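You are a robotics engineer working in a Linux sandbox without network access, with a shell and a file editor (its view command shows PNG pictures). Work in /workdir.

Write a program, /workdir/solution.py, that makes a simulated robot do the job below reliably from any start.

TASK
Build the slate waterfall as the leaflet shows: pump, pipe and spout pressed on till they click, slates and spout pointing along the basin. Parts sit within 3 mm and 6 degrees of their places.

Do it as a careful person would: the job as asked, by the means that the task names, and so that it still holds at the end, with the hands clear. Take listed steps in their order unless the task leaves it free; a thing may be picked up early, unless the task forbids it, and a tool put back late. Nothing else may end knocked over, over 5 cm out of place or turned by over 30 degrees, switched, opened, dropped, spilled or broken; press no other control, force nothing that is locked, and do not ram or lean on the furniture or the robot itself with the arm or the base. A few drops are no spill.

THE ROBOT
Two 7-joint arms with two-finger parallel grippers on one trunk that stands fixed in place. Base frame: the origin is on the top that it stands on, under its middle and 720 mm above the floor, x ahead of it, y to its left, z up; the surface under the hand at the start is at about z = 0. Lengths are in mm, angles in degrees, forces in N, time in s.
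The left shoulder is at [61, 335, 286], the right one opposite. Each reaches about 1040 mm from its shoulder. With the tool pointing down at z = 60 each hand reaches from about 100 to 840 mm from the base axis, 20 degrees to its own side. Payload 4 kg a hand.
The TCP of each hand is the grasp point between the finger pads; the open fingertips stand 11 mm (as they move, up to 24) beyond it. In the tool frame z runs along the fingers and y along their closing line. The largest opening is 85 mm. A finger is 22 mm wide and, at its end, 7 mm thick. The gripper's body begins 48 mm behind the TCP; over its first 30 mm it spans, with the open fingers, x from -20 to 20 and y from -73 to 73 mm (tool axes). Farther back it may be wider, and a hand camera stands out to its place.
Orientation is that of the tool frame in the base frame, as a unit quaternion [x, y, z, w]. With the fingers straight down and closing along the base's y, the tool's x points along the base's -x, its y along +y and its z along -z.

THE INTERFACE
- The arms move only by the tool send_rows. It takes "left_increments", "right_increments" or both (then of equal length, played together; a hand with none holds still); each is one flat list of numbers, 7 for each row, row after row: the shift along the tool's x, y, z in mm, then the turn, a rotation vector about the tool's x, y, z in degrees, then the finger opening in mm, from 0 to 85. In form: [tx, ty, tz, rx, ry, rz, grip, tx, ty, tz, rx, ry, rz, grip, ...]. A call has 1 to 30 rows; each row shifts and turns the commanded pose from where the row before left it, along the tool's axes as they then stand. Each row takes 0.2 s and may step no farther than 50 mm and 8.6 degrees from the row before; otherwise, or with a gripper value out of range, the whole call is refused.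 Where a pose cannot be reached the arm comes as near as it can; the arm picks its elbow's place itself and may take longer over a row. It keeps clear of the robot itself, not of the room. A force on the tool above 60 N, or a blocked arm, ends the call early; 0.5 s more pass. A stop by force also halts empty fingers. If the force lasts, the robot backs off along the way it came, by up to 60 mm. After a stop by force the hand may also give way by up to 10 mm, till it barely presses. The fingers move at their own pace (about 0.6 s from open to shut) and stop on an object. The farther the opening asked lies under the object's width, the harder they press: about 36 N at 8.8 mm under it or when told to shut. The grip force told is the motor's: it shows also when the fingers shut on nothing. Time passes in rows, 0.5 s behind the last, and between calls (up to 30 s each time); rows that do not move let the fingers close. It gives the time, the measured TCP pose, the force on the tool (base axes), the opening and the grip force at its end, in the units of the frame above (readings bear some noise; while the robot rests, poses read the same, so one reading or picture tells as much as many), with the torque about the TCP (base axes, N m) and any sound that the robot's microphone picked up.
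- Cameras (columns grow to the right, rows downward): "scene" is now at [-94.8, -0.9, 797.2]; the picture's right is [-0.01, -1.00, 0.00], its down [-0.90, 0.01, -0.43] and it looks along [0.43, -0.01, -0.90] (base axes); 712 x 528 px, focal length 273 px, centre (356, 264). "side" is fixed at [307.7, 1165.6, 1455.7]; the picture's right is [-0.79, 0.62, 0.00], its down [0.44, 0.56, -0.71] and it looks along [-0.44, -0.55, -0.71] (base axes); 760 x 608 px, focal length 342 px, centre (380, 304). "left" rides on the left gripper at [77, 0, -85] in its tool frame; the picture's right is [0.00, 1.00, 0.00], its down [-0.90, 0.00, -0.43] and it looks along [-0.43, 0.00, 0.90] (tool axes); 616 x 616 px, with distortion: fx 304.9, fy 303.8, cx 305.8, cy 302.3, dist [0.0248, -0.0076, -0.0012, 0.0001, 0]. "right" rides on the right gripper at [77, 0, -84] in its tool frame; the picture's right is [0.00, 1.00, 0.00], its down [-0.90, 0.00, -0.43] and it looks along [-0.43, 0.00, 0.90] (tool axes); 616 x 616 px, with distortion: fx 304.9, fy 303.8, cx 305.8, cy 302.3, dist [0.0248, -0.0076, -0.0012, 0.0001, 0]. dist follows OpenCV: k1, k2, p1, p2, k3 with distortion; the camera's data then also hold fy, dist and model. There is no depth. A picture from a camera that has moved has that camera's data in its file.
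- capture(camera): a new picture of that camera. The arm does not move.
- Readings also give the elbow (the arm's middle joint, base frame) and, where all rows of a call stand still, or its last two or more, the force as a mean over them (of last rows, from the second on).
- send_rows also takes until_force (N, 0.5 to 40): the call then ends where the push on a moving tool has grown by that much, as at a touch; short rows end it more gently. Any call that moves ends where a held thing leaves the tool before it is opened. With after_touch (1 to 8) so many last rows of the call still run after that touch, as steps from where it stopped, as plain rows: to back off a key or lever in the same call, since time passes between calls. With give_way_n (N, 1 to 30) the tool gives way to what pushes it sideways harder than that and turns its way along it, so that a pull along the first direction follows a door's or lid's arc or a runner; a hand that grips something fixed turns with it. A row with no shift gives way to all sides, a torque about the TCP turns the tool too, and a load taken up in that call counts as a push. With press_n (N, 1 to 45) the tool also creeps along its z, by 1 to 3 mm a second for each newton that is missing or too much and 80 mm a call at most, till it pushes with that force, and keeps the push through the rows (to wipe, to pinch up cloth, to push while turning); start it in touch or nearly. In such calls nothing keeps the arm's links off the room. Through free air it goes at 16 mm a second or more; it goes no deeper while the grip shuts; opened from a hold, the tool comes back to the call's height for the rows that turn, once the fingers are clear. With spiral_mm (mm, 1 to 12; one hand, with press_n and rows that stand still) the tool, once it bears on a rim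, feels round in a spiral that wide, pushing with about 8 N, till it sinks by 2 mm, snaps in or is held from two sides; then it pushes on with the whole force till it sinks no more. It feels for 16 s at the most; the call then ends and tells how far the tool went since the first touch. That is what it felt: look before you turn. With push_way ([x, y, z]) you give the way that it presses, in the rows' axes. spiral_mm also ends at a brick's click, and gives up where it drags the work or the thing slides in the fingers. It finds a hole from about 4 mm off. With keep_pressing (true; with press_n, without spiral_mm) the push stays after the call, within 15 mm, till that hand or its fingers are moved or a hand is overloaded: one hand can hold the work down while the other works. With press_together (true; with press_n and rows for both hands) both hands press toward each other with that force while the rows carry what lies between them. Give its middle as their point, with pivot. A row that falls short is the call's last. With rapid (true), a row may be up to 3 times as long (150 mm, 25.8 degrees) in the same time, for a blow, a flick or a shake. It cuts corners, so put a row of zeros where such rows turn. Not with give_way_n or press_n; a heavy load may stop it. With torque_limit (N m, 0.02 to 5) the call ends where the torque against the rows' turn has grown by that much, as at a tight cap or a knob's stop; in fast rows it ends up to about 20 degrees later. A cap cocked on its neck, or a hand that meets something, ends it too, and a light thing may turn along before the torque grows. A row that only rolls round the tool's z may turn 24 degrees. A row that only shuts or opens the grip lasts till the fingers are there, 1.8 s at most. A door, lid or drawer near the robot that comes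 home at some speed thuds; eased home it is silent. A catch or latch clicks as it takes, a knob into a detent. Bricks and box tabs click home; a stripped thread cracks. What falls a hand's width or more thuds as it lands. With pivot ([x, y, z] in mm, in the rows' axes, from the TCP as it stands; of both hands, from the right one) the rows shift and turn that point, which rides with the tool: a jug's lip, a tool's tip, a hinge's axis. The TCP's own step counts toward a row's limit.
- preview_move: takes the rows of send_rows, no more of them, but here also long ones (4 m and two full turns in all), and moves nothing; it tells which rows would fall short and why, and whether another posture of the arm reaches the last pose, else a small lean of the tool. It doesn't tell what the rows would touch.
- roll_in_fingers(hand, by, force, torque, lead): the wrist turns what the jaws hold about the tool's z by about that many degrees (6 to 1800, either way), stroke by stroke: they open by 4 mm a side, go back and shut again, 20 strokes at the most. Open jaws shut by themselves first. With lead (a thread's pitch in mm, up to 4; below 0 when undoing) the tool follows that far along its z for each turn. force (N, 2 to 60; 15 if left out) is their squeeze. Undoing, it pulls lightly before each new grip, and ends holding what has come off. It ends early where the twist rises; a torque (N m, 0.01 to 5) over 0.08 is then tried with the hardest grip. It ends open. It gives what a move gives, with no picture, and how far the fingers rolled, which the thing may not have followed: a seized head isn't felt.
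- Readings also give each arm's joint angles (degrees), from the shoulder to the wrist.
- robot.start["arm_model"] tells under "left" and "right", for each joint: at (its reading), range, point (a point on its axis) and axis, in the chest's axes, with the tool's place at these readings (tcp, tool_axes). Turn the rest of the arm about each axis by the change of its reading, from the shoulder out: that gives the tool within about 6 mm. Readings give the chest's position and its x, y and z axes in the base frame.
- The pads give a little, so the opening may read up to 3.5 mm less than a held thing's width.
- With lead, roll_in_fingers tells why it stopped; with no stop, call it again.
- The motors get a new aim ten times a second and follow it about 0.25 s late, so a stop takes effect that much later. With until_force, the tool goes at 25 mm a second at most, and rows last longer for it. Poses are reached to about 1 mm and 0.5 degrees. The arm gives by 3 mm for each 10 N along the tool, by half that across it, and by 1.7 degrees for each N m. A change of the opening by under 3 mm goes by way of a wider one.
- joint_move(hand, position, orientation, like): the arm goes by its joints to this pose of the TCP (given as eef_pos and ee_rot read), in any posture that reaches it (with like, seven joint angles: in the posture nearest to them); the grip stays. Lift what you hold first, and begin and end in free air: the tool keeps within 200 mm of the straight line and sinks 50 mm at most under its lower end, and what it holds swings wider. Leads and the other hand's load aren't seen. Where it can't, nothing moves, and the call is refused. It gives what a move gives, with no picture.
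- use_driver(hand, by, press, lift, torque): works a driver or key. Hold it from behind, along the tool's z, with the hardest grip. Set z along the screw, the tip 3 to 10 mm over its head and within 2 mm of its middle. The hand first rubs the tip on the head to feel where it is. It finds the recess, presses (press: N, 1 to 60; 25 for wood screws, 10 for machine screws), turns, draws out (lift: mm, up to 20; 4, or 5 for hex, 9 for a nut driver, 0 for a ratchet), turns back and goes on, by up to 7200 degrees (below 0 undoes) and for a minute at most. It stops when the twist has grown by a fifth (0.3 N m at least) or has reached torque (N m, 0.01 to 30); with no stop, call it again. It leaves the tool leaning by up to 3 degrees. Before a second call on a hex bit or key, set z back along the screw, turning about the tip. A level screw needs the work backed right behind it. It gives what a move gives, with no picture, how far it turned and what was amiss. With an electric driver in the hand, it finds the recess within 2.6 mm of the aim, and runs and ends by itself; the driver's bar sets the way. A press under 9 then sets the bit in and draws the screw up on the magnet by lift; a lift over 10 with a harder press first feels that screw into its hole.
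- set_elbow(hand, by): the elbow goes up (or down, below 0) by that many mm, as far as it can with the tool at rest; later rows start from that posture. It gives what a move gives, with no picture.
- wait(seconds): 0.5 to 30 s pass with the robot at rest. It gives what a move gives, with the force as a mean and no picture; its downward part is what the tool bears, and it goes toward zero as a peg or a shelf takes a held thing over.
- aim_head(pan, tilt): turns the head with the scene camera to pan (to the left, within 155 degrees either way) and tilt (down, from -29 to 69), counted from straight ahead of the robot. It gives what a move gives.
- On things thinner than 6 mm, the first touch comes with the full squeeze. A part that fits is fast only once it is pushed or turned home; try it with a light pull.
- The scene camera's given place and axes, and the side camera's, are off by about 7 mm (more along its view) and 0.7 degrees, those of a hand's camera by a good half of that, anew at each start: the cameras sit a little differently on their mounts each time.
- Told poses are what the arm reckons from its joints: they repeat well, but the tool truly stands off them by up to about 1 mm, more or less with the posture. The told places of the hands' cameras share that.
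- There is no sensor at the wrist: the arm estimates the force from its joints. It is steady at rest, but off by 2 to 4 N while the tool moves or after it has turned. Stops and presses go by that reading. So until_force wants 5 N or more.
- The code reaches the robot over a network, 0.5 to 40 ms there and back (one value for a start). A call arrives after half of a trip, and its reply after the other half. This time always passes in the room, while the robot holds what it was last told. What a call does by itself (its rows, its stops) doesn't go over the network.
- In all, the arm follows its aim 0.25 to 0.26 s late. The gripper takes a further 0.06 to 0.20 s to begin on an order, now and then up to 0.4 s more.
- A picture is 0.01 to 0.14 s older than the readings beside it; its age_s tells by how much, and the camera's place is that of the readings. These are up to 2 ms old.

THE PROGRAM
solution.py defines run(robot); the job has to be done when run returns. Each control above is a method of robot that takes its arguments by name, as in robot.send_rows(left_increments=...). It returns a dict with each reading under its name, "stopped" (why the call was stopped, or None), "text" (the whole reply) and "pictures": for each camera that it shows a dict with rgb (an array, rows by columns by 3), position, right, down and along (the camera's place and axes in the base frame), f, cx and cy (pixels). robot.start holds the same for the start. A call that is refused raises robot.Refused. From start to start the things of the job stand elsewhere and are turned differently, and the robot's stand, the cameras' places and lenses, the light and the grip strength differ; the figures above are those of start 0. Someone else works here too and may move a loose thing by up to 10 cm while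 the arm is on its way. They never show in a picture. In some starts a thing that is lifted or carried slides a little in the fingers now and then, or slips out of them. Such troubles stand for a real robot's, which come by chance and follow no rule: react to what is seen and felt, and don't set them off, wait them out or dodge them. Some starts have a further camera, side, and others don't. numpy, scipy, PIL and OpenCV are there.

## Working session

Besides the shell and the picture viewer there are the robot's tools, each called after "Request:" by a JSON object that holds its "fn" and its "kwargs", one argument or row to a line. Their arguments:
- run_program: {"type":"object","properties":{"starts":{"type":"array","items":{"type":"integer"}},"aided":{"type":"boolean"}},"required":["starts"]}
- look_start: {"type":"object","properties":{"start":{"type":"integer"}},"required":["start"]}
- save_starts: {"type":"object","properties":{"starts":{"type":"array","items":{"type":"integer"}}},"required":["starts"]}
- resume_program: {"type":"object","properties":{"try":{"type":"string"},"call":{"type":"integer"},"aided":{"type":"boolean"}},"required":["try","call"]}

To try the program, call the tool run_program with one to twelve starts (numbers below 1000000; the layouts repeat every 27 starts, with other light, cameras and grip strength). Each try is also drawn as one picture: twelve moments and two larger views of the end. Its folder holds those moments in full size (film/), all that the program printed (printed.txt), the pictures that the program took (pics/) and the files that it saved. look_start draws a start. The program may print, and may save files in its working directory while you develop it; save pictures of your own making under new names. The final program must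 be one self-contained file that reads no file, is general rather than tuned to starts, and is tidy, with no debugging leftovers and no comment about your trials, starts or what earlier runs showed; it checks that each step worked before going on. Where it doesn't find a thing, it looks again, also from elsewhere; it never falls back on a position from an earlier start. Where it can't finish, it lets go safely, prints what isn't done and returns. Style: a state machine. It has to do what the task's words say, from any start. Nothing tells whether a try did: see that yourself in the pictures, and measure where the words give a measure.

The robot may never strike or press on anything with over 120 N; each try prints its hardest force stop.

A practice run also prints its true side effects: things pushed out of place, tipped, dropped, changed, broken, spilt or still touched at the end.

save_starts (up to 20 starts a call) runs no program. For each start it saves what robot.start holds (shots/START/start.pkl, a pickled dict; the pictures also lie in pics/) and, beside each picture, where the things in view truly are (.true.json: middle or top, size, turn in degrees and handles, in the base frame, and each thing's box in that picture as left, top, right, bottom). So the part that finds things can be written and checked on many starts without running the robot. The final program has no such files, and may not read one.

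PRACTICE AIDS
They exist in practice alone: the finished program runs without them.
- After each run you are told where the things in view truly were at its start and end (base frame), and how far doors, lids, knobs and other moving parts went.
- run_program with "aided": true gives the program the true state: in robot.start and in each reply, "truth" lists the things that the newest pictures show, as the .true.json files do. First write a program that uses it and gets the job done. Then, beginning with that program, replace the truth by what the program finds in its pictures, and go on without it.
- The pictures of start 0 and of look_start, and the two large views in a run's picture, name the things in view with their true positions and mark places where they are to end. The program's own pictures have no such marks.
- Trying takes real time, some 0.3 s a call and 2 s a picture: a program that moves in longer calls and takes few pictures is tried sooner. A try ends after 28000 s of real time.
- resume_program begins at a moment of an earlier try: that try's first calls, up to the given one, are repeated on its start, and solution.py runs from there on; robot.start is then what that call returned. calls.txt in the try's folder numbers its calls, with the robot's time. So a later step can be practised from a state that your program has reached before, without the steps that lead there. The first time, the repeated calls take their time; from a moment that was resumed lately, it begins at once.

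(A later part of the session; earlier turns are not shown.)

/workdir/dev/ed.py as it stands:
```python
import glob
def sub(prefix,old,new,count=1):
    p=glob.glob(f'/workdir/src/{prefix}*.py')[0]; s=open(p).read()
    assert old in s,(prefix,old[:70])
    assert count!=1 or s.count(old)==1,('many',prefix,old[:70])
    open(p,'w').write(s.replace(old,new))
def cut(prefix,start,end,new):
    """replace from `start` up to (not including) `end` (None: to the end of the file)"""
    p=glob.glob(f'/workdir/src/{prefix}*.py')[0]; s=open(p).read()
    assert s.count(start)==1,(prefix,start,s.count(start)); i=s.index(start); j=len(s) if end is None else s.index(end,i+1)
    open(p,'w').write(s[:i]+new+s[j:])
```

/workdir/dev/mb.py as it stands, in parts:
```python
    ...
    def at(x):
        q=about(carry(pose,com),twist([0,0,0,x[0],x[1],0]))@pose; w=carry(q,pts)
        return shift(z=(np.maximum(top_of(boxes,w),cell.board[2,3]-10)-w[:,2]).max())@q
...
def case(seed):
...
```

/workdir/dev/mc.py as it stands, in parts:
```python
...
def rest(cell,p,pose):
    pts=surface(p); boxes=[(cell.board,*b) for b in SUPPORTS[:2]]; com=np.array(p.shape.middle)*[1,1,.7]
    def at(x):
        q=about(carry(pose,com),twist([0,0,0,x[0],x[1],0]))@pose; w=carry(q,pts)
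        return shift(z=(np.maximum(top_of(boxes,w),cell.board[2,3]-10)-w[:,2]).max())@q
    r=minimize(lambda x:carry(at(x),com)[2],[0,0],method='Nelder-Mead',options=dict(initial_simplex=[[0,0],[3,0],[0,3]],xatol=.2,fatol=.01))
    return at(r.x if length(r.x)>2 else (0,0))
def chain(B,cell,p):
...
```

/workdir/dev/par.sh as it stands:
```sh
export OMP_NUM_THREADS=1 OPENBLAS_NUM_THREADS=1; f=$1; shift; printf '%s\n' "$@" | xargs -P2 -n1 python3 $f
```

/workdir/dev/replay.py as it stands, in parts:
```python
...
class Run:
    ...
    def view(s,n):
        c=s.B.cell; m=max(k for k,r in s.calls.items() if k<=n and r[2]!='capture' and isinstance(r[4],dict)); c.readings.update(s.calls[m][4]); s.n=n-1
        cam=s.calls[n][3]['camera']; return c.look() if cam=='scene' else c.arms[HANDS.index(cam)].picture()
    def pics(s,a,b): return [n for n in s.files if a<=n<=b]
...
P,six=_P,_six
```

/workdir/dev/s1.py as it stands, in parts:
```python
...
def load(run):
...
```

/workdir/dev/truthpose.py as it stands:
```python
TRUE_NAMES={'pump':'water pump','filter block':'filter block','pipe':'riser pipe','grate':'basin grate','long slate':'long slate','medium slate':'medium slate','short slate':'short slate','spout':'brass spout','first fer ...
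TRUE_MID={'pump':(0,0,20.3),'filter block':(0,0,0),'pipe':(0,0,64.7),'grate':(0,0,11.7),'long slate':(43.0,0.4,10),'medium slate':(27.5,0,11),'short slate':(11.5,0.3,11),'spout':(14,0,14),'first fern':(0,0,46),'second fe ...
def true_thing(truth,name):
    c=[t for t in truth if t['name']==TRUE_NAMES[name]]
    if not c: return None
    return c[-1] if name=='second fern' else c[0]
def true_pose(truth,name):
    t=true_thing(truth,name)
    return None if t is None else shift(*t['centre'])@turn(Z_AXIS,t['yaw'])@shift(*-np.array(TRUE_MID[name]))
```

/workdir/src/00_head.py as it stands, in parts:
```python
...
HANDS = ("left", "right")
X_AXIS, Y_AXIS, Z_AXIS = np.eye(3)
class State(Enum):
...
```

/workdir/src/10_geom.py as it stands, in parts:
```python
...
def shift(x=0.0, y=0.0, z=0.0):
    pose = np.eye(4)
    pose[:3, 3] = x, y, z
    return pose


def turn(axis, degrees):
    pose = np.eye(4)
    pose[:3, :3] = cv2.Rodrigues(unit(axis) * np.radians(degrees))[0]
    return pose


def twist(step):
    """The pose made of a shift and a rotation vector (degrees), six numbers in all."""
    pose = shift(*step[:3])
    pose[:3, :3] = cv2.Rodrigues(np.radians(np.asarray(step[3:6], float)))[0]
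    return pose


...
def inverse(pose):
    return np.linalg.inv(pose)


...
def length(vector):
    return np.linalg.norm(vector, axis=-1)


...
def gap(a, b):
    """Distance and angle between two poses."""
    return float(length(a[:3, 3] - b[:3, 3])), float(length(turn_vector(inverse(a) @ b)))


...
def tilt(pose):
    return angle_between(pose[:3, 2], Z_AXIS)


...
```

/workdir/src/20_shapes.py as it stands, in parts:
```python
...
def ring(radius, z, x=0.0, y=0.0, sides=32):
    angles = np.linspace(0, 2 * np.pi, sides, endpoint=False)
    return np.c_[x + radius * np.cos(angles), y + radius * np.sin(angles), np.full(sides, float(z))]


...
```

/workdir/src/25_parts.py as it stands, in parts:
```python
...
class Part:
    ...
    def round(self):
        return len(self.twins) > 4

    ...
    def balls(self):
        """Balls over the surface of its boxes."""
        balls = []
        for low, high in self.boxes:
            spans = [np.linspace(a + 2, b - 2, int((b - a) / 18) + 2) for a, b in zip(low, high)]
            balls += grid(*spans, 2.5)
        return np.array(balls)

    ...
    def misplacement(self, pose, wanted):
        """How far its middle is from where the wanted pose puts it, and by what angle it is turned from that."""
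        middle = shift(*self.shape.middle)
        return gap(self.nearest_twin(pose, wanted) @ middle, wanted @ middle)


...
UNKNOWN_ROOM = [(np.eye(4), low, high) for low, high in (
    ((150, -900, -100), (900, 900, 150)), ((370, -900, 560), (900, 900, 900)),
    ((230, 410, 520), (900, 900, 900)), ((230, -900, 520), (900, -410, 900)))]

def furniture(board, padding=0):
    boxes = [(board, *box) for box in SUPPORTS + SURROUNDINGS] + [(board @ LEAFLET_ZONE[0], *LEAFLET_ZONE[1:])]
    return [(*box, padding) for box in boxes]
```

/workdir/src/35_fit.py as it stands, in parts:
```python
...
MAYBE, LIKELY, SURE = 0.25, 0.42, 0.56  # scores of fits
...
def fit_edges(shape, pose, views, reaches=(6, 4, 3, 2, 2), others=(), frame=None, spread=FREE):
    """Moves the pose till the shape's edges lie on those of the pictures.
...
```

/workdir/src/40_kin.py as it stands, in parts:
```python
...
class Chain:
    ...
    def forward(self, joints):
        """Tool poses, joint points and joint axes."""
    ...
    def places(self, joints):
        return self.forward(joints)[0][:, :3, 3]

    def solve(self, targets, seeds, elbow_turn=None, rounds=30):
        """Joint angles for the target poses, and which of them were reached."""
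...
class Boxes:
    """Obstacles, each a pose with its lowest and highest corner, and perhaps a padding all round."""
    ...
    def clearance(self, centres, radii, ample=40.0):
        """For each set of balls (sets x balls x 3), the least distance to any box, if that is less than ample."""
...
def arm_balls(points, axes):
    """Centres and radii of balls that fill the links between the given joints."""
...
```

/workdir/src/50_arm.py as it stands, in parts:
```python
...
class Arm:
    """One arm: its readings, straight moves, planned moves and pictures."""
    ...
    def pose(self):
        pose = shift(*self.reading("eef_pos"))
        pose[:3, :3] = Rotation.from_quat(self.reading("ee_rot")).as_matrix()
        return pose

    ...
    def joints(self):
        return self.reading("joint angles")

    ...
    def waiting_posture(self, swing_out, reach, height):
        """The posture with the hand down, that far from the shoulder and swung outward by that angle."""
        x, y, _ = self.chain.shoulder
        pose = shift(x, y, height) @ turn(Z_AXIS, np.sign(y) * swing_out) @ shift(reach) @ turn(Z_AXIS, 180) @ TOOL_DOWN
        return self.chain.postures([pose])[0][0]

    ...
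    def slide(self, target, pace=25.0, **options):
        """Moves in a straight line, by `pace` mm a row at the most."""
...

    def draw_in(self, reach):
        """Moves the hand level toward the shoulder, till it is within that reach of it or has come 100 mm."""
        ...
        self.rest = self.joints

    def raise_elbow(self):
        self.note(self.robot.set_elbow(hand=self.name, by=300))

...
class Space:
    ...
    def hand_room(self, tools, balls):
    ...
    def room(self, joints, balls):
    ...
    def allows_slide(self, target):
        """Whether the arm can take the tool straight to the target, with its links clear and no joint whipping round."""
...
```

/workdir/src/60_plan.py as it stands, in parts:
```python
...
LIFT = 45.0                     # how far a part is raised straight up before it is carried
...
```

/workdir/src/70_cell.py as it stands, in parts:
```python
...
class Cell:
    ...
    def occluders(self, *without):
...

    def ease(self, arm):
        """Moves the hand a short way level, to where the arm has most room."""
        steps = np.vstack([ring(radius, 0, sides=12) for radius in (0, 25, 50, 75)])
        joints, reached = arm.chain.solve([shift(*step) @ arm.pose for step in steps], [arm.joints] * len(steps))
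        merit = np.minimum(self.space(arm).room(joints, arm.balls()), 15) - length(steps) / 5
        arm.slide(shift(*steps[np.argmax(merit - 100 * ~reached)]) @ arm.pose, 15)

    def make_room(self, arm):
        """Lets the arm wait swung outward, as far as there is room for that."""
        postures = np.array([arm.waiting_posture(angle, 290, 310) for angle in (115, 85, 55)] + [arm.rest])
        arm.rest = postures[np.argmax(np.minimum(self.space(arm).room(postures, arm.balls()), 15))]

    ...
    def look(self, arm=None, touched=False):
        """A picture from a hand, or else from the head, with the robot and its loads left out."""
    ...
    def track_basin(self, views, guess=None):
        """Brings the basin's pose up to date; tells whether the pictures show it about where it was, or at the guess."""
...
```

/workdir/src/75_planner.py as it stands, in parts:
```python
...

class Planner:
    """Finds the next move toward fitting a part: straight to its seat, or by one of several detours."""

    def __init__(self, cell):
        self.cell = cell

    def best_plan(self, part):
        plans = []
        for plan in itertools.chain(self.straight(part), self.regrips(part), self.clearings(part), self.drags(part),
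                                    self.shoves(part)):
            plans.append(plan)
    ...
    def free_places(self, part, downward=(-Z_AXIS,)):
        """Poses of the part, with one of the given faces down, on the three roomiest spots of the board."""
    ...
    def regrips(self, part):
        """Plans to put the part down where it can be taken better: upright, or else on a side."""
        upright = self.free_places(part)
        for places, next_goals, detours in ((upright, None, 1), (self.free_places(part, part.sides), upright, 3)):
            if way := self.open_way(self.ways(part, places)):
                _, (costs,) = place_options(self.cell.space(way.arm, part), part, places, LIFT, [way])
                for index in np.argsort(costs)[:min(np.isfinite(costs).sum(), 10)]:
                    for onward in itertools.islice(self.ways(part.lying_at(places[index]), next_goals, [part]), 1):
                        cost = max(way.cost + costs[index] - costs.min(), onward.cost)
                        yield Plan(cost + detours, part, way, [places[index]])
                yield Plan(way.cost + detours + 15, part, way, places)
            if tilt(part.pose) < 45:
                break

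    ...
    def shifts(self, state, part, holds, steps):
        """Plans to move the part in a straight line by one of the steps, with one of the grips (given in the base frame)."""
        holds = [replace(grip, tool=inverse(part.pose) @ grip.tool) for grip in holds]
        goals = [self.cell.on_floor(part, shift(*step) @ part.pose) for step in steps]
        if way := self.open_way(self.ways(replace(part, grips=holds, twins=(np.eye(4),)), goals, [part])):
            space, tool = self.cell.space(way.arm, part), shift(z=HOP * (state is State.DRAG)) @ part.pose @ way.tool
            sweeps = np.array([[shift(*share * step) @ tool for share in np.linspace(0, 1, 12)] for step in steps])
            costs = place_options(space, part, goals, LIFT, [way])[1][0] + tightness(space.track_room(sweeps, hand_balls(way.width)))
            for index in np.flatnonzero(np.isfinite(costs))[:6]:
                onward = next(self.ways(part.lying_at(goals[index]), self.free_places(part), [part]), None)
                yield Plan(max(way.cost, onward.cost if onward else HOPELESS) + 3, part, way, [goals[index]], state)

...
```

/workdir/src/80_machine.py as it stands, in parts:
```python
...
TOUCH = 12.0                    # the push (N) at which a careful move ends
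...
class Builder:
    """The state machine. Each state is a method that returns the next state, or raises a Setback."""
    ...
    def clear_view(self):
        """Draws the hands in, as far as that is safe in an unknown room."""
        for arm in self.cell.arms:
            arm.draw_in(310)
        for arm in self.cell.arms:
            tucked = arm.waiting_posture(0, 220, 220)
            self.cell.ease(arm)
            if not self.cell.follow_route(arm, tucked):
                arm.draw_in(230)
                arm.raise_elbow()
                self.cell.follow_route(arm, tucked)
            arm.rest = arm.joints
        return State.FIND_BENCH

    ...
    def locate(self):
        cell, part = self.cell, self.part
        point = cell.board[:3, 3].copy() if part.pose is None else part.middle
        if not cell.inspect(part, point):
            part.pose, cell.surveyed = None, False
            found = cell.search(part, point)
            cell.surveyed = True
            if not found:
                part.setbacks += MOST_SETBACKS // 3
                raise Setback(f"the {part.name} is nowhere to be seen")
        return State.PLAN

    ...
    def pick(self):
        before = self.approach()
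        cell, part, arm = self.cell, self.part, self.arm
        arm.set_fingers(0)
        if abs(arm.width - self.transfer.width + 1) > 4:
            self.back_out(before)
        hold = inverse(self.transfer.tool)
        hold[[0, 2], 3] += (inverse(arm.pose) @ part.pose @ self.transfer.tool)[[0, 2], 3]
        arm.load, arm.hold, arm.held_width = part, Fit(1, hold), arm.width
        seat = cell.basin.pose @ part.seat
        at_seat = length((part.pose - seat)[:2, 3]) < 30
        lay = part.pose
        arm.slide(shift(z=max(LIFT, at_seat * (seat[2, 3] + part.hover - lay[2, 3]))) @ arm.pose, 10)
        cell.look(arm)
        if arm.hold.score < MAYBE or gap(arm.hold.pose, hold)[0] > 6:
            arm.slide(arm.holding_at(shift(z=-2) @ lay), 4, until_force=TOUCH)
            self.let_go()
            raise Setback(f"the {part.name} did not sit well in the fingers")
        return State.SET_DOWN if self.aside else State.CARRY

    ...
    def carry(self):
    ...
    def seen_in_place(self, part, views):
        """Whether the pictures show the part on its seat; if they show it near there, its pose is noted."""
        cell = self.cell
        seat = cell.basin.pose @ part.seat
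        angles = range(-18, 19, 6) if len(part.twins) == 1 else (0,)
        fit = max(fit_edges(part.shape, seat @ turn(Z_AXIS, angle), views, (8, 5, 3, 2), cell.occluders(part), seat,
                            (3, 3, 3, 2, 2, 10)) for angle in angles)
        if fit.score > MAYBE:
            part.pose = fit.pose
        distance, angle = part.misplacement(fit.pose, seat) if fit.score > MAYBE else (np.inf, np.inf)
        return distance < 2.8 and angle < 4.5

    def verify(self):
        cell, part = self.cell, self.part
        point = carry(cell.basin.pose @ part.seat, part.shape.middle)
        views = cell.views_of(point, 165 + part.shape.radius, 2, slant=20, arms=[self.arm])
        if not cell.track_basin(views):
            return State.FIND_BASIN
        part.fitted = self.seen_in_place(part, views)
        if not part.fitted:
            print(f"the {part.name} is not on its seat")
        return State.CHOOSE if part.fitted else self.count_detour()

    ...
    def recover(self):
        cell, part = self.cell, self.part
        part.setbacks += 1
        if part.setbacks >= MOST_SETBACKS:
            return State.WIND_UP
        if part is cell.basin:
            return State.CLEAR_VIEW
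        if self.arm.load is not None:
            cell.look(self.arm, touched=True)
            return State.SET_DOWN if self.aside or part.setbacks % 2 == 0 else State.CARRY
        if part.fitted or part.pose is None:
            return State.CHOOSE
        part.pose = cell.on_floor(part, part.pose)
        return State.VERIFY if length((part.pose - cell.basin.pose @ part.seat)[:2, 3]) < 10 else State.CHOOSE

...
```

```bash
cd /workdir/dev; cat > k3.py <<'EOF'
from mb import *
n,B,cell,p=case(56)
for step in range(2):
    pl=B.planner.best_plan(p); T=pl.transfer
    p.pose=rest(cell,p,pl.places[0]); print(pl.state,pl.cost,carry(inverse(cell.board),p.middle),tilt(p.pose))
for pl in B.planner.regrips(p): print(round(pl.cost,1),round(pl.transfer.cost,1),len(pl.places),round(tilt(pl.places[0])),pl.transfer.width)
EOF
python3 k3.py & cat > k4.py <<'EOF'
from replay import *
R=Run('016_start93'); B=R.at(390,'PLAN'); t=time.time(); pl=B.planner.best_plan(B.part); print('93:',pl and (pl.state,pl.cost,pl.transfer.width,P(pl.transfer.tool),[P(x) for x in pl.places[:1]]),time.time()-t)
EOF
python3 k4.py; wait
```

```text
93: (<State.PICK: 9>, np.float64(9.925445595602028), 29, '[-16.7, 0.0, 8.0] yaw 180.0 tilt 100.0', ['[448.7, -266.2, -19.5] yaw -180.0 tilt 74.4']) 12.027102947235107
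State.DRAG 10.28479288051184 [ 90.1 -50.7   8.3] 89.8559777415557
State.PICK 10.305990362332142 [240.  -20.    8.3] 90.01891929091933
13.6 12.6 1 0 22
13.6 12.6 1 0 22
13.6 12.6 1 0 22
13.8 12.6 1 0 22
14.1 12.6 1 0 22
14.1 12.6 1 0 22
14.1 12.6 1 0 22
14.1 12.6 1 0 22
14.1 12.6 1 0 22
14.2 12.6 1 0 22
28.6 12.6 36 0 22
10.2 7.2 1 90 50
10.2 7.2 1 90 50
10.2 7.2 1 90 50
10.2 7.2 1 90 50
10.2 7.2 1 90 50
10.2 7.2 1 90 50
10.3 7.2 1 90 50
10.8 7.2 1 90 50
10.3 7.2 1 90 50
10.3 7.2 1 90 50
25.2 7.2 72 90 50
```

```bash
cd /workdir/dev; cat > vsc.py <<'EOF'
from replay import *
for name in sys.argv[1:]:
    R=Run(name); out=[]
    for k,st in enumerate(R.states[:-1]):
        if st[2] not in('VERIFY','REVIEW'): continue
        B=R.at(st[1],st[2]); c=B.cell; ns=R.pics(st[1]+1,R.states[k+1][1])
        if not ns: continue
        vs=[R.view(n) for n in ns]
        if not c.track_basin(vs): continue
        if st[2]=='REVIEW': out.append('|')
        for part in [B.part] if st[2]=='VERIFY' else c.kit[3:]:
            seat=c.basin.pose@part.seat; f=fit_edges(part.shape,seat,vs,(8,5,3,2),c.occluders(part),seat,(3,3,3,2,2,10)); s=f'{part.name[:2]}{f.score*100:.0f}'
            if st[2]=='VERIFY' and part is not c.kit[-1]:
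                q=c.kit[c.kit.index(part)+1]; part.pose=seat; seat=c.basin.pose@q.seat; f=fit_edges(q.shape,seat,vs,(8,5,3,2),c.occluders(q),seat,(3,3,3,2,2,10)); d,a=q.misplacement(f.pose,seat); s+=f'/{f.score*100:.0f}'+'!'*(d<2.8 and a<4.5 and f.score>.2)
            out.append(s)
    print(name[-3:],*out)
EOF
bash par.sh vsc.py $(cd ../runs; ls -d 016_* 015_*) 2>&1 | tail -30
```

```text
t55
t58 pu83/3 fi94/6 pi64/9 gr82/24! lo88/21! me89/18 sh84/7 sp75/12 fi78/7 se84 | gr84 lo71 me71 sh81 sp77 fi77 se80
t56 pu79/11 fi96/8 pi68/10 gr84/27! lo90/25! me89/24! sh83/9 sp67/15 fi73/9 se89 | gr86 lo82 me83 sh89 sp86 fi81 se83
t60 pu84/18 fi96/11 pi74/10 gr83/32! lo91/27 me88/26! sh88/9 sp75/13 fi83/13 se88 | gr88 lo76 me77 sh83 sp77 fi79 se83
t59 pu87/4 fi90/6 pi64/9 gr83/28! lo84/22! me89/22! sh86/9 sp77/13 fi85/10 se86 | gr85 lo76 me75 sh85 sp82 fi81 se80
t64 pu85/7 fi92/8 pi72/12 gr82/25! lo92/26! me89/23! sh76/10 sp70/11 fi84/8 se89 | gr88 lo78 me75 sh86 sp80 fi77 se85
t61 pu81/13 fi95/10 pi75/11 gr83/31! lo91/25! me91/23! sh84/10 sp79/15 fi90/11 se82 | gr85 lo78 me79 sh87 sp82 fi84 se82
t67 pu84/13 fi95/10 pi74/10 gr81/30! lo90/26! me89/23! sh79/8 sp73/14 fi83/13 se85 | gr85 lo74 me75 sh85 sp80 fi82 se76
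t65 pu91/7 fi95/11 pi69/9 gr87/34! lo82/23! me75/19 sh69/7 sp62/11 sp74/15 fi81/5 se87 | gr87 lo83 me82 sh91 sp86 fi82 se85
t69 pu81/8 fi94/7 pi70/11 gr82/25! lo86/23! me88/19 sh85/8 sp73/12 fi90/9 se86 | gr81 lo70 me64 sh80 sp73 fi70 se71
t70 pu90/5 fi92/12 pi71/11 gr87/27! lo81/27! me92/24! sh70/10 sp73/15 fi84/11 se88 | gr90 lo83 me81 sh90 sp85 fi84 se83
t78 pu90/5 fi95/9 pi76/10 gr89/27! lo90/26! me85/24! sh88/9 sp71/12 fi85/9 se89 | gr88 lo76 me74 sh86 sp82 fi77 se84
100 pu82/15 fi96/6 pi63/9 gr89/26! lo79/23! me93/21! sh90/7 sp69/11 fi89/7 se87 | gr90 lo80 me81 sh88 sp84 fi86 se85
101 pu88/4 fi90/6 pi69/8 gr85/27! lo80/24! me92/23! sh77/9 sp76/11 fi87/11 se87 | gr85 lo77 me74 sh83 sp80 fi71 se80
102 pu90/13 fi91/7 pi75/10 gr82/26! lo88/23! me89/21! sh86/7 sp69/12 fi76/11 se88 | gr85 lo81 me80 sh82 sp82 fi79 se83
103 pu88/9 fi93/8 pi77/7 gr87/28! lo91/22! me86/23! sh81/8 sp80/14 fi84/8 se79 | gr85 lo81 me82 sh87 sp85 fi81 se73
104 pu89/5 fi96/9 pi71/9 gr88/28! lo85/23 me84/23! sh87/8 sp71/14 fi89/10 se89 | gr88 lo81 me81 sh87 sp85 fi87 se83
106 pu88/6 fi94/6 pi78/10 gr86/29! lo90/26 me90/22! sh88/8 sp63/13 fi90/11 se86 | gr88 lo78 me78 sh85 sp80 fi81 se83
107 pu91/5 fi97/10 pi67/9 gr81/30! lo84/29! me89/23! sh89/9 sp69/13 fi70/10 se90 | gr86 lo82 me82 sh89 sp85 fi79 se84
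t55 pu90/5 fi96/8 pi71/9 gr87/28! lo89/25! me90/23! sh87/7 sp77/13 fi83/7 se89 | gr89 lo78 me80 sh88 sp83 fi80 se86
t81 pu89/5 fi96/9 pi74/11 gr85/29! lo90/24! me92/25! sh88/9 sp74/13 fi80/11 se91 | gr83 lo79 me79 sh84 sp82 fi79 se84
t93 pu87/13 fi93/8 pi72/6 gr81/31! lo90/25! me91/23! sh86/9 sp55/11 fi79/11 se12
t95 pu91/6 fi96/9 pi67/8 gr83/30! lo77/23 me93/26! sh77/6 sp65/10 fi84/11 se84 | gr78 lo72 me70 sh80 sp75 fi73 se79
t98 pu87/5 fi92/10 pi67/10 gr87/29! lo81/23! me93/23! sh82/9 sp78/14 fi85/8 se81 | gr87 lo80 me81 sh88 sp84 fi82 se83
```

```bash
cd /workdir/dev; python3 - <<'EOF'
from ed import *
cut('80','''        if fit.score > MAYBE:
            part.pose = fit.pose''','''    def verify(self):''','''        if fit.score < (LIKELY + SURE) / 2:
            return False
        part.pose = fit.pose
        distance, angle = part.misplacement(fit.pose, seat)
        return distance < 2.8 and angle < 4.5

''')
sub('80','''        if self.arm.load is not None:
            cell.look(self.arm, touched=True)
            return State.SET_DOWN if self.aside or part.setbacks % 2 == 0 else State.CARRY
''','''        if arm.load is not None:
            cell.look(arm, touched=True)
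            return State.SET_DOWN if self.aside or part.setbacks % 2 == 0 else State.CARRY
        space, back = cell.space(arm), arm.pose @ shift(z=-LIFT)
        if space.hand_room([arm.pose], arm.balls())[0] < 5 and space.allows_slide(back):
            arm.slide(back, 10, until_force=TOUCH)
''')
sub('80','''        cell, part = self.cell, self.part
        part.setbacks += 1
        if part.setbacks >=''','''        cell, part, arm = self.cell, self.part, self.arm
        part.setbacks += 1
        if part.setbacks >=''')
sub('75','''(self.free_places(part, part.sides), upright, 3)):''','''(self.free_places(part, part.sides), upright, detour(part))):''')
sub('75','''HOPELESS) + 3, part''','''HOPELESS) + detour(part), part''')
sub('75','''

class Planner:''','''

def detour(part):
    """What it costs to move the part without standing it up; the more so, the more often it was moved in vain."""
    return 3 + 2 * part.setbacks


class Planner:''')
EOF
grep -n "detour" ../src/75*
```

```text
5:    cost: float                                 # of the hardest move that it leads to, with some more for each detour
16:def detour(part):
22:    """Finds the next move toward fitting a part: straight to its seat, or by one of several detours."""
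77:        for places, next_goals, detours in ((upright, None, 1), (self.free_places(part, part.sides), upright, detour(part))):
83:                        yield Plan(cost + detours, part, way, [places[index]])
84:                yield Plan(way.cost + detours + 15, part, way, places)
127:                yield Plan(max(way.cost, onward.cost if onward else HOPELESS) + detour(part), part, way, [goals[index]], state)
```

```bash
cd /workdir/dev; cat > k5.py <<'EOF'
from replay import *
class Stop(Exception): pass
def ease_all():
    for f in sorted(glob.glob('/workdir/shots/*/start.pkl'),key=lambda f:int(f.split('/')[-2])):
        st=pickle.load(open(f,'rb')); B=Builder(types.SimpleNamespace(start=st)); c=B.cell
        for a in c.arms:
            def slide(t,*x,a=a,**k):
                j=a.chain.solve([t],[a.joints])[0][0]; c.readings[a.name+'_joint angles']=j; c.readings[a.name+'_eef_pos']=t[:3,3]
            a.slide=slide; a.draw_in(310)
        for a in c.arms:
            p=a.pose; r0=c.space(a).room([a.joints],a.balls())[0]; c.ease(a); r1=c.space(a).room([a.joints],a.balls())[0]
            if r0<0: print(f.split('/')[-2],a.name[0],p[:3,3].round(),(a.pose-p)[:2,3].round(),round(r0),round(r1),end=' | ')
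ease_all()
bad=0;tot=0
for d in sorted(glob.glob('/workdir/runs/016*')):
    R=Run(os.path.basename(d))
    for k,st in enumerate(R.states[:-1]):
        if st[2]!='LOWER': continue
        B=R.at(st[1],'LOWER'); a=B.arm; sp=B.cell.space(a)
        for n in range(st[1]+1,R.states[k+1][1]+1):
            c=R.calls[n]
            if c[2]!='send_rows': continue
            t=a.pose
            for row in np.reshape(c[3][a.name+'_increments'],(-1,7)): t=t@twist(row[:6])
            tot+=1
            if not sp.allows_slide(t): print('\nNO',d[-3:],n,B.part.name,a.joints,gap(a.pose,t),end='')
            B.cell.readings.update(c[4])
print('\n',tot)
EOF
python3 k5.py
```

```text
1 l [329. 177. 369.] [-25.   0.] -14 11 | 1 r [ 324. -171.  369.] [-25.   0.] -9 15 | 2 l [321. 166. 369.] [-22.  12.] -6 16 | 2 r [ 326. -188.  346.] [-25.   0.] -10 15 | 4 l [317. 161. 346.] [-22.  12.] -3 19 | 5 l [317. 160. 369.] [-22.  12.] -3 20 | 5 r [ 320. -164.  369.] [-22.  12.] -5 15 | 6 l [329. 183. 260.] [-25.   0.] -14 11 | 7 r [ 321. -196.  340.] [-22.  12.] -5 16 | 8 l [314. 155. 369.] [-22.  12.] 0 22 | 8 r [ 329. -177.  369.] [-43.  25.] -14 26 | 10 l [320. 197. 369.] [-22.  12.] -4 18 | 10 r [ 365. -335.  182.] [-65.  38.] -63 -21 | 11 l [318. 162. 369.] [-22.  12.] -4 18 | 11 r [ 315. -159.  370.] [-22.  12.] 0 20 | 12 l [310.  28. 253.] [-22.  13.] -1 20 | 12 r [ 318. -333.  258.] [-22. -12.] -7 7 | 13 l [319. 198. 349.] [-22.  12.] -4 18 | 14 r [ 316. -204.  272.] [-22.  12.] 0 20 | 15 l [323. 192. 317.] [-25.   0.] -8 16 | 16 l [320. 330. 266.] [-65. -38.] -47 -7 | 16 r [ 412. -462.  239.] [-38.  65.] -82 -51 | 17 l [326. 188. 294.] [-25.   0.] -10 14 | 17 r [ 371. -539.  239.] [ 0. 75.] -123 -87 | 18 l [324. 191. 320.] [-25.   0.] -9 16 | 18 r [ 316. -160.  370.] [-22.  12.] -2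 19 | 19 l [322. 168. 369.] [-22.  12.] -7 15 | 20 l [357. 290. 336.] [-75.   0.] -56 -26 | 21 l [315. 158. 369.] [-22.  12.] -2 20 | 21 r [ 330. -179.  369.] [-43.  25.] -15 26 | 22 l [463.  -0. 305.] [-75.   0.] -109 -77 | 22 r [ 289. -358.  309.] [12. 22.] -7 4 | 23 l [327. 186. 310.] [-25.   0.] -12 13 | 23 r [ 399. -335.  181.] [-65.  38.] -67 -14 | 24 l [320. 198. 344.] [-22.  12.] -4 18 | 25 l [319. 163. 367.] [-22.  12.] -4 18 | 26 r [ 316. -159.  369.] [-22.  12.] -2 19 | 82 l [322. 167. 368.] [-25.   0.] -7 17 | 82 r [ 322. -167.  370.] [-25.   0.] -7 18 | 83 l [315. 157. 369.] [-22.  12.] -1 21 | 83 r [ 320. -164.  369.] [-25.   0.] -6 18 | 84 r [302. -99. 238.] [75.  0.] -99 -43 | 85 l [320. 165. 369.] [-22.  12.] -6 17 | 85 r [ 321. -166.  369.] [-25.   0.] -7 18 | 86 l [316. 159. 364.] [-22.  12.] -2 20 | 86 r [ 318. -163.  369.] [-22.  12.] -4 17 | 88 r [ 331. -179.  369.] [-43.  25.] -15 26 | 91 l [314. 207. 369.] [-22.  12.] -1 19 | 91 r [ 399. -335.  181.] [-65.  38.] -52 0 | 93 r [ 311. -338.  246.] [-25.   0.] -1 9 | 97 l [329. 321. 369.] [-25.   0.] -12 12 | 97 r [306. -68. 240.] [75.  0.] -94 -40 | 101 l [319. 200. 352.] [-22.  12.] -3 19 | 103 r [ 257. -382.  284.] [25. 43.] -31 11 | 104 l [328. 186. 331.] [-25.   0.] -12 12 | 104 r [ 399. -335.  181.] [-65.  38.] -58 -6 | 118 l [399. 335. 181.] [0. 0.] -5 -5 | 118 r [ 351. -550.  282.] [-75.   0.] -139 -106 | 120 l [310.  28. 268.] [-22.  13.] 0 21 | 120 r [ 276. -368.  284.] [12. 22.] -14 7 | 130 r [ 210. -312.  261.] [ 25. -43.] -46 -3 | 131 l [330. 179. 369.] [-43.  25.] -15 29 | 131 r [ 399. -335.  181.] [-65.  38.] -50 2 | 145 l [374. 335. 181.] [-25.   0.] -2 16 | 145 r [ 399. -335.  181.] [-65.  38.] -77 -26 | 
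NO 103 310 spout [   9.2   40.8   21.    90.   -49.9   18.4 -135.7] (9.808833024903663, 16.360126977548216)
NO 103 311 spout [   8.5   37.2    3.9   96.1  -56.5    5.5 -123.2] (89.74648930486924, 10.081214926907291)
NO 103 314 spout [   2.8   35.9  -11.6   93.8  -56.8    3.9 -116.6] (178.32109908212618, 17.53149510942648)
NO 103 315 spout [   1.    35.5  -13.2   95.2  -57.4    2.1 -115.5] (89.36807238990995, 8.086934240943293)
NO 103 318 spout [   1.6   32.6  -26.7   92.3  -56.4    2.5 -109.9] (179.0349086943198, 18.13196965611764)
NO 103 320 spout [ -14.4   28.5  -16.    99.8  -65.6   -5.7 -108.3] (89.73232035578899, 0.4326083557960527)
NO 103 324 spout [ -12.    27.6  -11.1   99.4  -68.    -1.9 -107. ] (89.33800625570495, 3.671025953704027e-15)
NO 103 328 spout [ -11.5   27.5  -11.   100.3  -67.8   -3.2 -106.9] (89.11647139596336, 0.6743192430705031)
NO 103 331 spout [  -8.9   26.7   -5.9  101.4  -68.2   -0.4 -106.1] (17.69602836364713, 2.8815919936379335)
NO 103 332 spout [ -15.3   28.1  -16.3  100.1  -65.9   -4.1 -107.6] (88.60160694862003, 3.3051087327656387e-15)
 520
```

```bash
cd /workdir/dev; cat fake.py; grep -l "fake" *.py; ls ../shots | sort -n | tr '\n' ' '
```

```text
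import pickle,json,numpy as np,sys
sys.path.insert(0,'/workdir')
import solution as S
from scipy.spatial.transform import Rotation
class F:
    class Refused(Exception): pass
    def __init__(s,n):
        s.start=pickle.load(open(f'/workdir/shots/{n}/start.pkl','rb')); s.start['truth']=json.load(open(f'/workdir/shots/{n}/pics/000_scene.true.json'))['things']
        s.r=dict(s.start); s.r['text']=''; s.a={h:S.Arm(h,None,s.r) for h in S.HANDS}
    def set(s,h,q):
        T=s.a[h].chain.forward(q)[0][0]; s.r[h+'_joint angles']=q; s.r[h+'_eef_pos']=T[:3,3].round(1); s.r[h+'_ee_rot']=Rotation.from_matrix(T[:3,:3]).as_quat(); return dict(s.r)
    def joint_move(s,hand,position,orientation,like): print('   jm',np.round(position),np.round(like)); return s.set(hand,np.array(like))
    def capture(s,camera):
        p=dict(s.start['pictures'][camera])
        if camera in s.a:
            T=s.a[camera].pose@s.a[camera].camera; p.update(position=T[:3,3],right=T[:3,0],down=T[:3,1],along=T[:3,2])
        return dict(s.r,pictures={camera:p})
    def send_rows(s,**k):
        h='left' if 'left_increments' in k else 'right'; T=s.a[h].pose; q=s.a[h].joints
        for row in np.reshape(k[h+'_increments'],(-1,7)):
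            T=T@S.twist(row); q=s.a[h].chain.solve([T],[q])[0][0]; s.r[h+'_width']=max(row[6],30)
        return s.set(h,q)
S.run(F(int(sys.argv[1])))
0 1 2 3 4 5 6 7 8 9 10 11 12 13 14 15 16 17 18 19 20 21 22 23 24 25 26 81 82 83 84 85 86 87 88 91 93 97 101 103 104 105 118 120 130 131 145 
```

Request:
{"fn": "save_starts", "kwargs": {
  "starts": [157,174,184,201,211,228,238,255,265,282,292,309,319,336,346,363,373,390,400,417]
}}

```text
shots/157: start.pkl, pics/000_scene.true.json, pics/000_right.true.json, pics/000_left.true.json, pics/000_side.true.json
shots/174: start.pkl, pics/000_scene.true.json, pics/000_right.true.json, pics/000_left.true.json, pics/000_side.true.json
shots/184: start.pkl, pics/000_scene.true.json, pics/000_right.true.json, pics/000_left.true.json, pics/000_side.true.json
shots/201: start.pkl, pics/000_scene.true.json, pics/000_right.true.json, pics/000_left.true.json, pics/000_side.true.json
shots/211: start.pkl, pics/000_scene.true.json, pics/000_right.true.json, pics/000_left.true.json, pics/000_side.true.json
shots/228: start.pkl, pics/000_scene.true.json, pics/000_right.true.json, pics/000_left.true.json, pics/000_side.true.json
shots/238: start.pkl, pics/000_scene.true.json, pics/000_right.true.json, pics/000_left.true.json, pics/000_side.true.json
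shots/255: start.pkl, pics/000_scene.true.json, pics/000_right.true.json, pics/000_left.true.json, pics/000_side.true.json
shots/265: start.pkl, pics/000_scene.true.json, pics/000_right.true.json, pics/000_left.true.json, pics/000_side.true.json
shots/282: start.pkl, pics/000_scene.true.json, pics/000_right.true.json, pics/000_left.true.json, pics/000_side.true.json
shots/292: start.pkl, pics/000_scene.true.json, pics/000_right.true.json, pics/000_left.true.json, pics/000_side.true.json
shots/309: start.pkl, pics/000_scene.true.json, pics/000_right.true.json, pics/000_left.true.json, pics/000_side.true.json
shots/319: start.pkl, pics/000_scene.true.json, pics/000_right.true.json, pics/000_left.true.json, pics/000_side.true.json
shots/336: start.pkl, pics/000_scene.true.json, pics/000_right.true.json, pics/000_left.true.json, pics/000_side.true.json
shots/346: start.pkl, pics/000_scene.true.json, pics/000_right.true.json, pics/000_left.true.json, pics/000_side.true.json
shots/363: start.pkl, pics/000_scene.true.json, pics/000_right.true.json, pics/000_left.true.json, pics/000_side.true.json
shots/373: start.pkl, pics/000_scene.true.json, pics/000_right.true.json, pics/000_left.true.json, pics/000_side.true.json
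shots/390: start.pkl, pics/000_scene.true.json, pics/000_right.true.json, pics/000_left.true.json, pics/000_side.true.json
shots/400: start.pkl, pics/000_scene.true.json, pics/000_right.true.json, pics/000_left.true.json, pics/000_side.true.json
shots/417: start.pkl, pics/000_scene.true.json, pics/000_right.true.json, pics/000_left.true.json, pics/000_side.true.json
```

```bash
cd /workdir/dev; cat > k6.py <<'EOF'
from layouts import *
class F:
    class Refused(Exception): pass
    def __init__(s,n):
        s.start=pickle.load(open(f'/workdir/shots/{n}/start.pkl','rb')); s.r=dict(s.start,text='',stopped=None); s.a={h:Arm(h,None,s.r) for h in HANDS}; s.path={h:[[s.a[h].joints]] for h in HANDS}; s.kind={h:'0' for h in HANDS}
    def set(s,h,qs,kind):
        q=qs[-1]; s.path[h].append(qs); s.kind[h]+=kind; T=s.a[h].chain.forward(q)[0][0]; s.r[h+'_joint angles']=q; s.r[h+'_eef_pos']=T[:3,3].round(1); s.r[h+'_ee_rot']=Rotation.from_matrix(T[:3,:3]).as_quat(); return dict(s.r)
    def joint_move(s,hand,position,orientation,like): return s.set(hand,np.linspace(s.a[hand].joints,like,20),'j')
    def set_elbow(s,hand,by):
        a=s.a[hand]; qs=[a.joints]
        for t in np.linspace(a.joints[2],0,8): qs.append(a.chain.solve([a.pose],[qs[-1]],t)[0][0])
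        return s.set(hand,qs,'e')
    def send_rows(s,**k):
        h='left' if 'left_increments' in k else 'right'; T=s.a[h].pose; qs=[s.a[h].joints]
        for row in np.reshape(k[h+'_increments'],(-1,7)):
            T=T@twist(row); qs.append(s.a[h].chain.solve([T],[qs[-1]])[0][0])
        return s.set(h,qs,'s')
for n in map(int,sys.argv[1:]):
    f=F(n); B=Builder(f); B.clear_view()
    T=[t for g in glob.glob(f'/workdir/shots/{n}/pics/*.true.json') for t in json.load(open(g))['things'] if 'centre' in t]; basin=true_pose(T,'basin')
    if basin is None: basin=shift(710,-347,-31)@turn(Z_AXIS,180)
    bx=Boxes(furniture(basin@shift(85,0,0)))
    for h in HANDS:
        ch=f.a[h].chain; r=[bx.clearance(*arm_balls(*ch.forward(np.array(q))[1:]),100) for q in f.path[h]]; tucked=np.abs(f.a[h].joints-f.a[h].waiting_posture(0,220,220)).max()<5
        if min(x.min() for x in r)<12 or not tucked: print(n,f'L{n%27}',h[0],np.round(f.start[h+'_eef_pos']),' '.join(f'{k}{x.min():.0f}>{x[-1]:.0f}' for k,x in zip(f.kind[h],r)),'' if tucked else 'NOT TUCKED')
EOF
bash par.sh k6.py $(ls ../shots | sort -n)
```

```text
0 L0 l [358. 117. 367.] 02>2 s2>50 s50>64 j63>67 j65>96 
3 L3 r [364. -93. 369.] 0-5>-5 s-5>57 s57>68 j62>66 j65>95 
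4 L4 l [348. 140. 346.] 012>12 s12>44 s44>66 j63>66 j65>96 
4 L4 r [367. -84. 336.] 0-9>-9 s-9>58 s58>58 j58>100 j95>95 
5 L5 l [350. 136. 369.] 010>10 s10>45 s45>67 j65>67 j65>96 
6 L6 r [372. -52. 239.] 0-3>-3 s-3>65 s65>65 j65>92 j89>100 j93>93 
7 L7 l [360. 112. 345.] 0-1>-1 s-1>51 s51>64 j61>65 j64>96 
8 L8 l [354. 126. 369.] 06>6 s6>47 s47>69 j65>67 j65>96 
9 L9 l [366.  84. 325.] 0-5>-5 s-5>57 s57>70 j63>64 j63>94 
10 L10 l [320. 197. 369.] 0-7>-7 s-7>-6 s-6>15 j15>78 j48>48 
10 L10 r [ 374. -336.  182.] 011>11 s11>14 s14>50 j48>55 
11 L11 r [ 352. -133.  370.] 010>10 s10>47 s47>68 j65>68 j66>97 
13 L13 r [368. -77. 357.] 0-10>-10 s-10>60 s60>60 j60>100 j93>95 
12 L12 r [ 318. -333.  258.] 025>25 s25>26 s14>14 s14>15 e15>21 NOT TUCKED
14 L14 l [366.  88. 369.] 0-6>-6 s-6>57 s57>70 j65>66 j65>95 
15 L15 r [366. -85. 369.] 0-6>-6 s-6>58 s58>58 j58>100 j92>95 
16 L16 r [ 506. -496.  239.] 0-25>-25 s-25>52 s9>9 j9>97 
18 L18 r [ 351. -136.  370.] 010>10 s10>45 s45>66 j64>68 j66>97 
19 L19 r [366. -87. 370.] 0-6>-6 s-6>58 s58>58 j58>100 j93>96 
20 L20 l [357. 290. 336.] 0-1>-1 s-1>-1 s-1>73 j73>93 
20 L20 r [367. -84. 369.] 0-7>-7 s-7>58 s58>58 j58>100 j93>95 
21 L21 l [352. 132. 369.] 08>8 s8>45 s45>67 j65>67 j65>96 
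23 L23 r [ 499. -336.  181.] 01>1 s1>23 s23>62 j62>100 
22 L22 r [ 289. -358.  309.] 00>0 s0>0 s0>21 s21>22 e22>31 j29>36 j36>95 j-64>-64 j-64>95 j95>100 j63>77 j77>100 j100>100 j23>23 
24 L24 r [372. -55. 239.] 0-4>-4 s-4>66 s66>66 j66>92 j89>100 j93>93 
25 L25 r [ 360. -109.  370.] 00>0 s0>52 s52>64 j64>100 j92>96 
26 L26 r [ 351. -134.  369.] 09>9 s9>46 s46>66 j64>68 j66>97 
81 L0 l [370.  68. 331.] 0-9>-9 s-9>60 s60>60 j60>100 j87>93 
83 L2 l [352. 131. 369.] 08>8 s8>46 s46>69 j66>67 j66>96 
86 L5 l [351. 134. 364.] 09>9 s9>45 s45>67 j66>67 j66>96 
84 L3 r [375. -31. 238.] 01>1 s1>69 s-3>-3 s-3>73 e64>64 NOT TUCKED
87 L6 r [367. -82. 369.] 0-7>-7 s-7>59 s59>59 j59>100 j93>95 
88 L7 l [369.  70. 369.] 0-10>-10 s-10>63 s63>63 j63>100 j92>95 
91 L10 l [314. 207. 369.] 0-3>-3 s-3>-3 s-3>17 j17>46 
91 L10 r [ 499. -335.  181.] 0-6>-6 s-13>0 s0>29 j29>53 
93 L12 r [ 311. -338.  246.] 021>21 s21>21 s21>22 s22>22 e22>27 NOT TUCKED
97 L16 r [376.   4. 240.] 00>0 s0>62 s-8>-8 s-8>62 e57>57 NOT TUCKED
101 L20 r [368. -78. 369.] 0-9>-9 s-9>60 s60>60 j60>100 j92>95 
103 L22 r [ 257. -382.  284.] 0-20>-20 s-21>-21 s-21>18 j18>89 j21>21 
104 L23 r [ 499. -335.  181.] 0-3>-3 s-3>22 s22>63 j63>100 
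105 L24 r [369. -75. 336.] 0-10>-10 s-10>60 s60>60 j60>100 j95>95 
118 L10 r [ 432. -609.  282.] 0-83>-83 s-83>-83 s-83>-81 j-81>-31 j-44>17 
120 L12 r [ 276. -368.  284.] 0-7>-7 s-7>-7 s-7>14 s14>14 e14>20 j20>85 j46>97 j-93>-93 j-93>95 j95>100 j62>77 j77>100 j100>100 j23>23 
131 L23 r [ 499. -336.  181.] 0-7>-7 s-7>22 s22>64 j64>100 
145 L10 l [374. 335. 181.] 05>5 s5>5 s5>20 j20>46 j41>46 
145 L10 r [ 499. -336.  181.] 07>7 s1>4 s3>28 j28>53 
157 L22 r [ 320. -331.  305.] 027>27 s27>27 s16>16 s16>17 e17>25 NOT TUCKED
201 L12 r [ 288. -359.  302.] 0-1>-1 s-1>-1 s-1>20 j17>17 j17>100 j22>22 
211 L22 r [ 274. -369.  308.] 0-13>-13 s-13>-13 s-13>29 j29>89 j21>21 
238 L22 r [ 213. -310.  306.] 064>64 s64>64 s10>10 j10>91 j21>21 
282 L12 r [ 320. -330.  219.] 030>30 s30>30 s30>30 s30>31 e31>34 j34>43 j-126>-99 j-111>-92 j-92>100 j100>100 j24>24 
265 L22 r [ 280. -365.  297.] 0-6>-6 s-6>-6 s-6>15 s15>15 e15>24 NOT TUCKED
319 L22 r [ 272. -370.  302.] 0-14>-14 s-14>-14 s-14>28 j28>89 j21>21 
346 L22 r [ 260. -379.  286.] 0-20>-20 s-20>-20 s-20>20 j20>89 j21>21 
373 L22 r [ 311. -339.  244.] 020>20 s20>20 s20>21 s21>21 e21>26 NOT TUCKED
417 L12 r [ 302. -347.  289.] 011>11 s11>11 s11>11 j11>90 j23>23 
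```

```bash
cd /workdir/dev; python3 - <<'EOF'
from ed import *
cut('70','    def ease(self, arm):','    def make_room(self, arm):','')
sub('50','''    def raise_elbow(self):''','''    def shy_from(self, boxes):
        """Moves the hand a short way level, if that takes the arm clear of the boxes."""
        steps = np.vstack([ring(radius, 0, sides=12) for radius in (0, 25, 50, 75)])
        joints, reached = self.chain.solve([shift(*step) @ self.pose for step in steps], [self.joints] * len(steps))
        room = Boxes(boxes).clearance(*arm_balls(*self.chain.forward(joints)[1:]), 25)
        self.slide(shift(*steps[np.argmax(room - length(steps) / 5 - 100 * ~reached)]) @ self.pose, 15)
        self.rest = self.joints

    def raise_elbow(self):''')
sub('80','''            self.cell.ease(arm)
''','')
sub('80','''            arm.draw_in(310)
''','''            arm.draw_in(310)
            arm.shy_from(UNKNOWN_ROOM)
''')
sub('25','''    ((230, 410, 520), (900, 900, 900)), ((230, -900, 520), (900, -410, 900)))]''','''    ((230, 410, 520), (900, 900, 900)), ((230, -900, 520), (900, -410, 900)),
    ((-900, 530, 500), (230, 900, 900)), ((-900, -900, 500), (230, -530, 900)))]''')
EOF
bash par.sh k6.py $(ls ../shots | sort -n) | grep -E "L(12|22|10|23|16|17) |NOT|j-|s-[0-9]*>-"
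```

```text
10 L10 l [320. 197. 369.] 0-7>-7 s-7>-6 s-6>18 j15>15 j13>48 
10 L10 r [ 374. -336.  182.] 011>11 s11>14 s14>50 j48>55 
16 L16 r [ 506. -496.  239.] 0-25>-25 s-25>52 s9>9 j9>97 
20 L20 l [357. 290. 336.] 0-1>-1 s-1>-1 s-1>35 j33>33 j33>93 
22 L22 r [ 289. -358.  309.] 00>0 s0>0 s0>43 j3>23 
23 L23 r [ 499. -336.  181.] 01>1 s1>23 s23>62 j62>100 
91 L10 l [314. 207. 369.] 0-3>-3 s-3>-3 s-3>20 j19>46 
91 L10 r [ 499. -335.  181.] 0-6>-6 s-13>0 s0>29 j29>53 
97 L16 r [376.   4. 240.] 00>0 s0>62 s62>76 j76>100 j100>100 
93 L12 r [ 311. -338.  246.] 021>21 s21>21 s21>34 s34>34 e34>40 NOT TUCKED
103 L22 r [ 257. -382.  284.] 0-20>-20 s-21>-21 s-21>50 j9>21 
104 L23 r [ 499. -335.  181.] 0-3>-3 s-3>22 s22>63 j63>100 
118 L10 r [ 432. -609.  282.] 0-83>-83 s-83>-83 s-83>-81 j-81>-31 j-44>17 
120 L12 r [ 276. -368.  284.] 0-7>-7 s-7>-7 s-7>42 j29>30 j17>23 
131 L23 r [ 499. -336.  181.] 0-7>-7 s-7>22 s22>64 j64>100 
130 L22 r [ 210. -312.  261.] 064>64 s64>64 s64>64 j5>21 
145 L10 l [374. 335. 181.] 05>5 s5>5 s5>34 j33>46 j41>46 
145 L10 r [ 499. -336.  181.] 07>7 s1>4 s3>28 j28>53 
157 L22 r [ 320. -331.  305.] 027>27 s27>27 s27>53 j53>53 j50>68 j68>100 j3>23 
174 L12 r [ 218. -307.  306.] 064>64 s64>64 s64>64 j2>21 
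201 L12 r [ 288. -359.  302.] 0-1>-1 s-1>-1 s-1>42 j4>22 
184 L22 r [ 219. -306.  229.] 065>65 s65>65 s65>65 j10>21 
211 L22 r [ 274. -369.  308.] 0-13>-13 s-13>-13 s-13>37 j31>89 j21>21 
228 L12 r [ 226. -300.  273.] 066>66 s66>66 s66>66 j7>21 
238 L22 r [ 213. -310.  306.] 064>64 s64>64 s64>64 j2>21 
265 L22 r [ 280. -365.  297.] 0-6>-6 s-6>-6 s-6>43 j-9>5 j5>22 
309 L12 r [ 218. -306.  314.] 065>65 s65>65 s65>65 j2>20 
282 L12 r [ 320. -330.  219.] 030>30 s30>30 s30>30 s30>31 e31>34 NOT TUCKED
319 L22 r [ 272. -370.  302.] 0-14>-14 s-14>-14 s-14>36 j31>89 j21>21 
336 L12 r [ 213. -310.  260.] 065>65 s65>65 s65>65 j6>21 
346 L22 r [ 260. -379.  286.] 0-20>-20 s-20>-20 s-20>28 j26>89 j21>21 
363 L12 r [ 305. -345.  238.] 015>15 s14>14 s14>57 j-4>-4 j-4>23 
390 L12 r [ 218. -307.  310.] 064>64 s64>64 s64>64 j2>21 
373 L22 r [ 311. -339.  244.] 020>20 s20>20 s20>33 s33>33 e33>40 NOT TUCKED
400 L22 r [ 222. -304.  230.] 065>65 s65>66 s66>66 j10>21 
417 L12 r [ 302. -347.  289.] 011>11 s11>11 s11>32 j24>24 j17>23 
```

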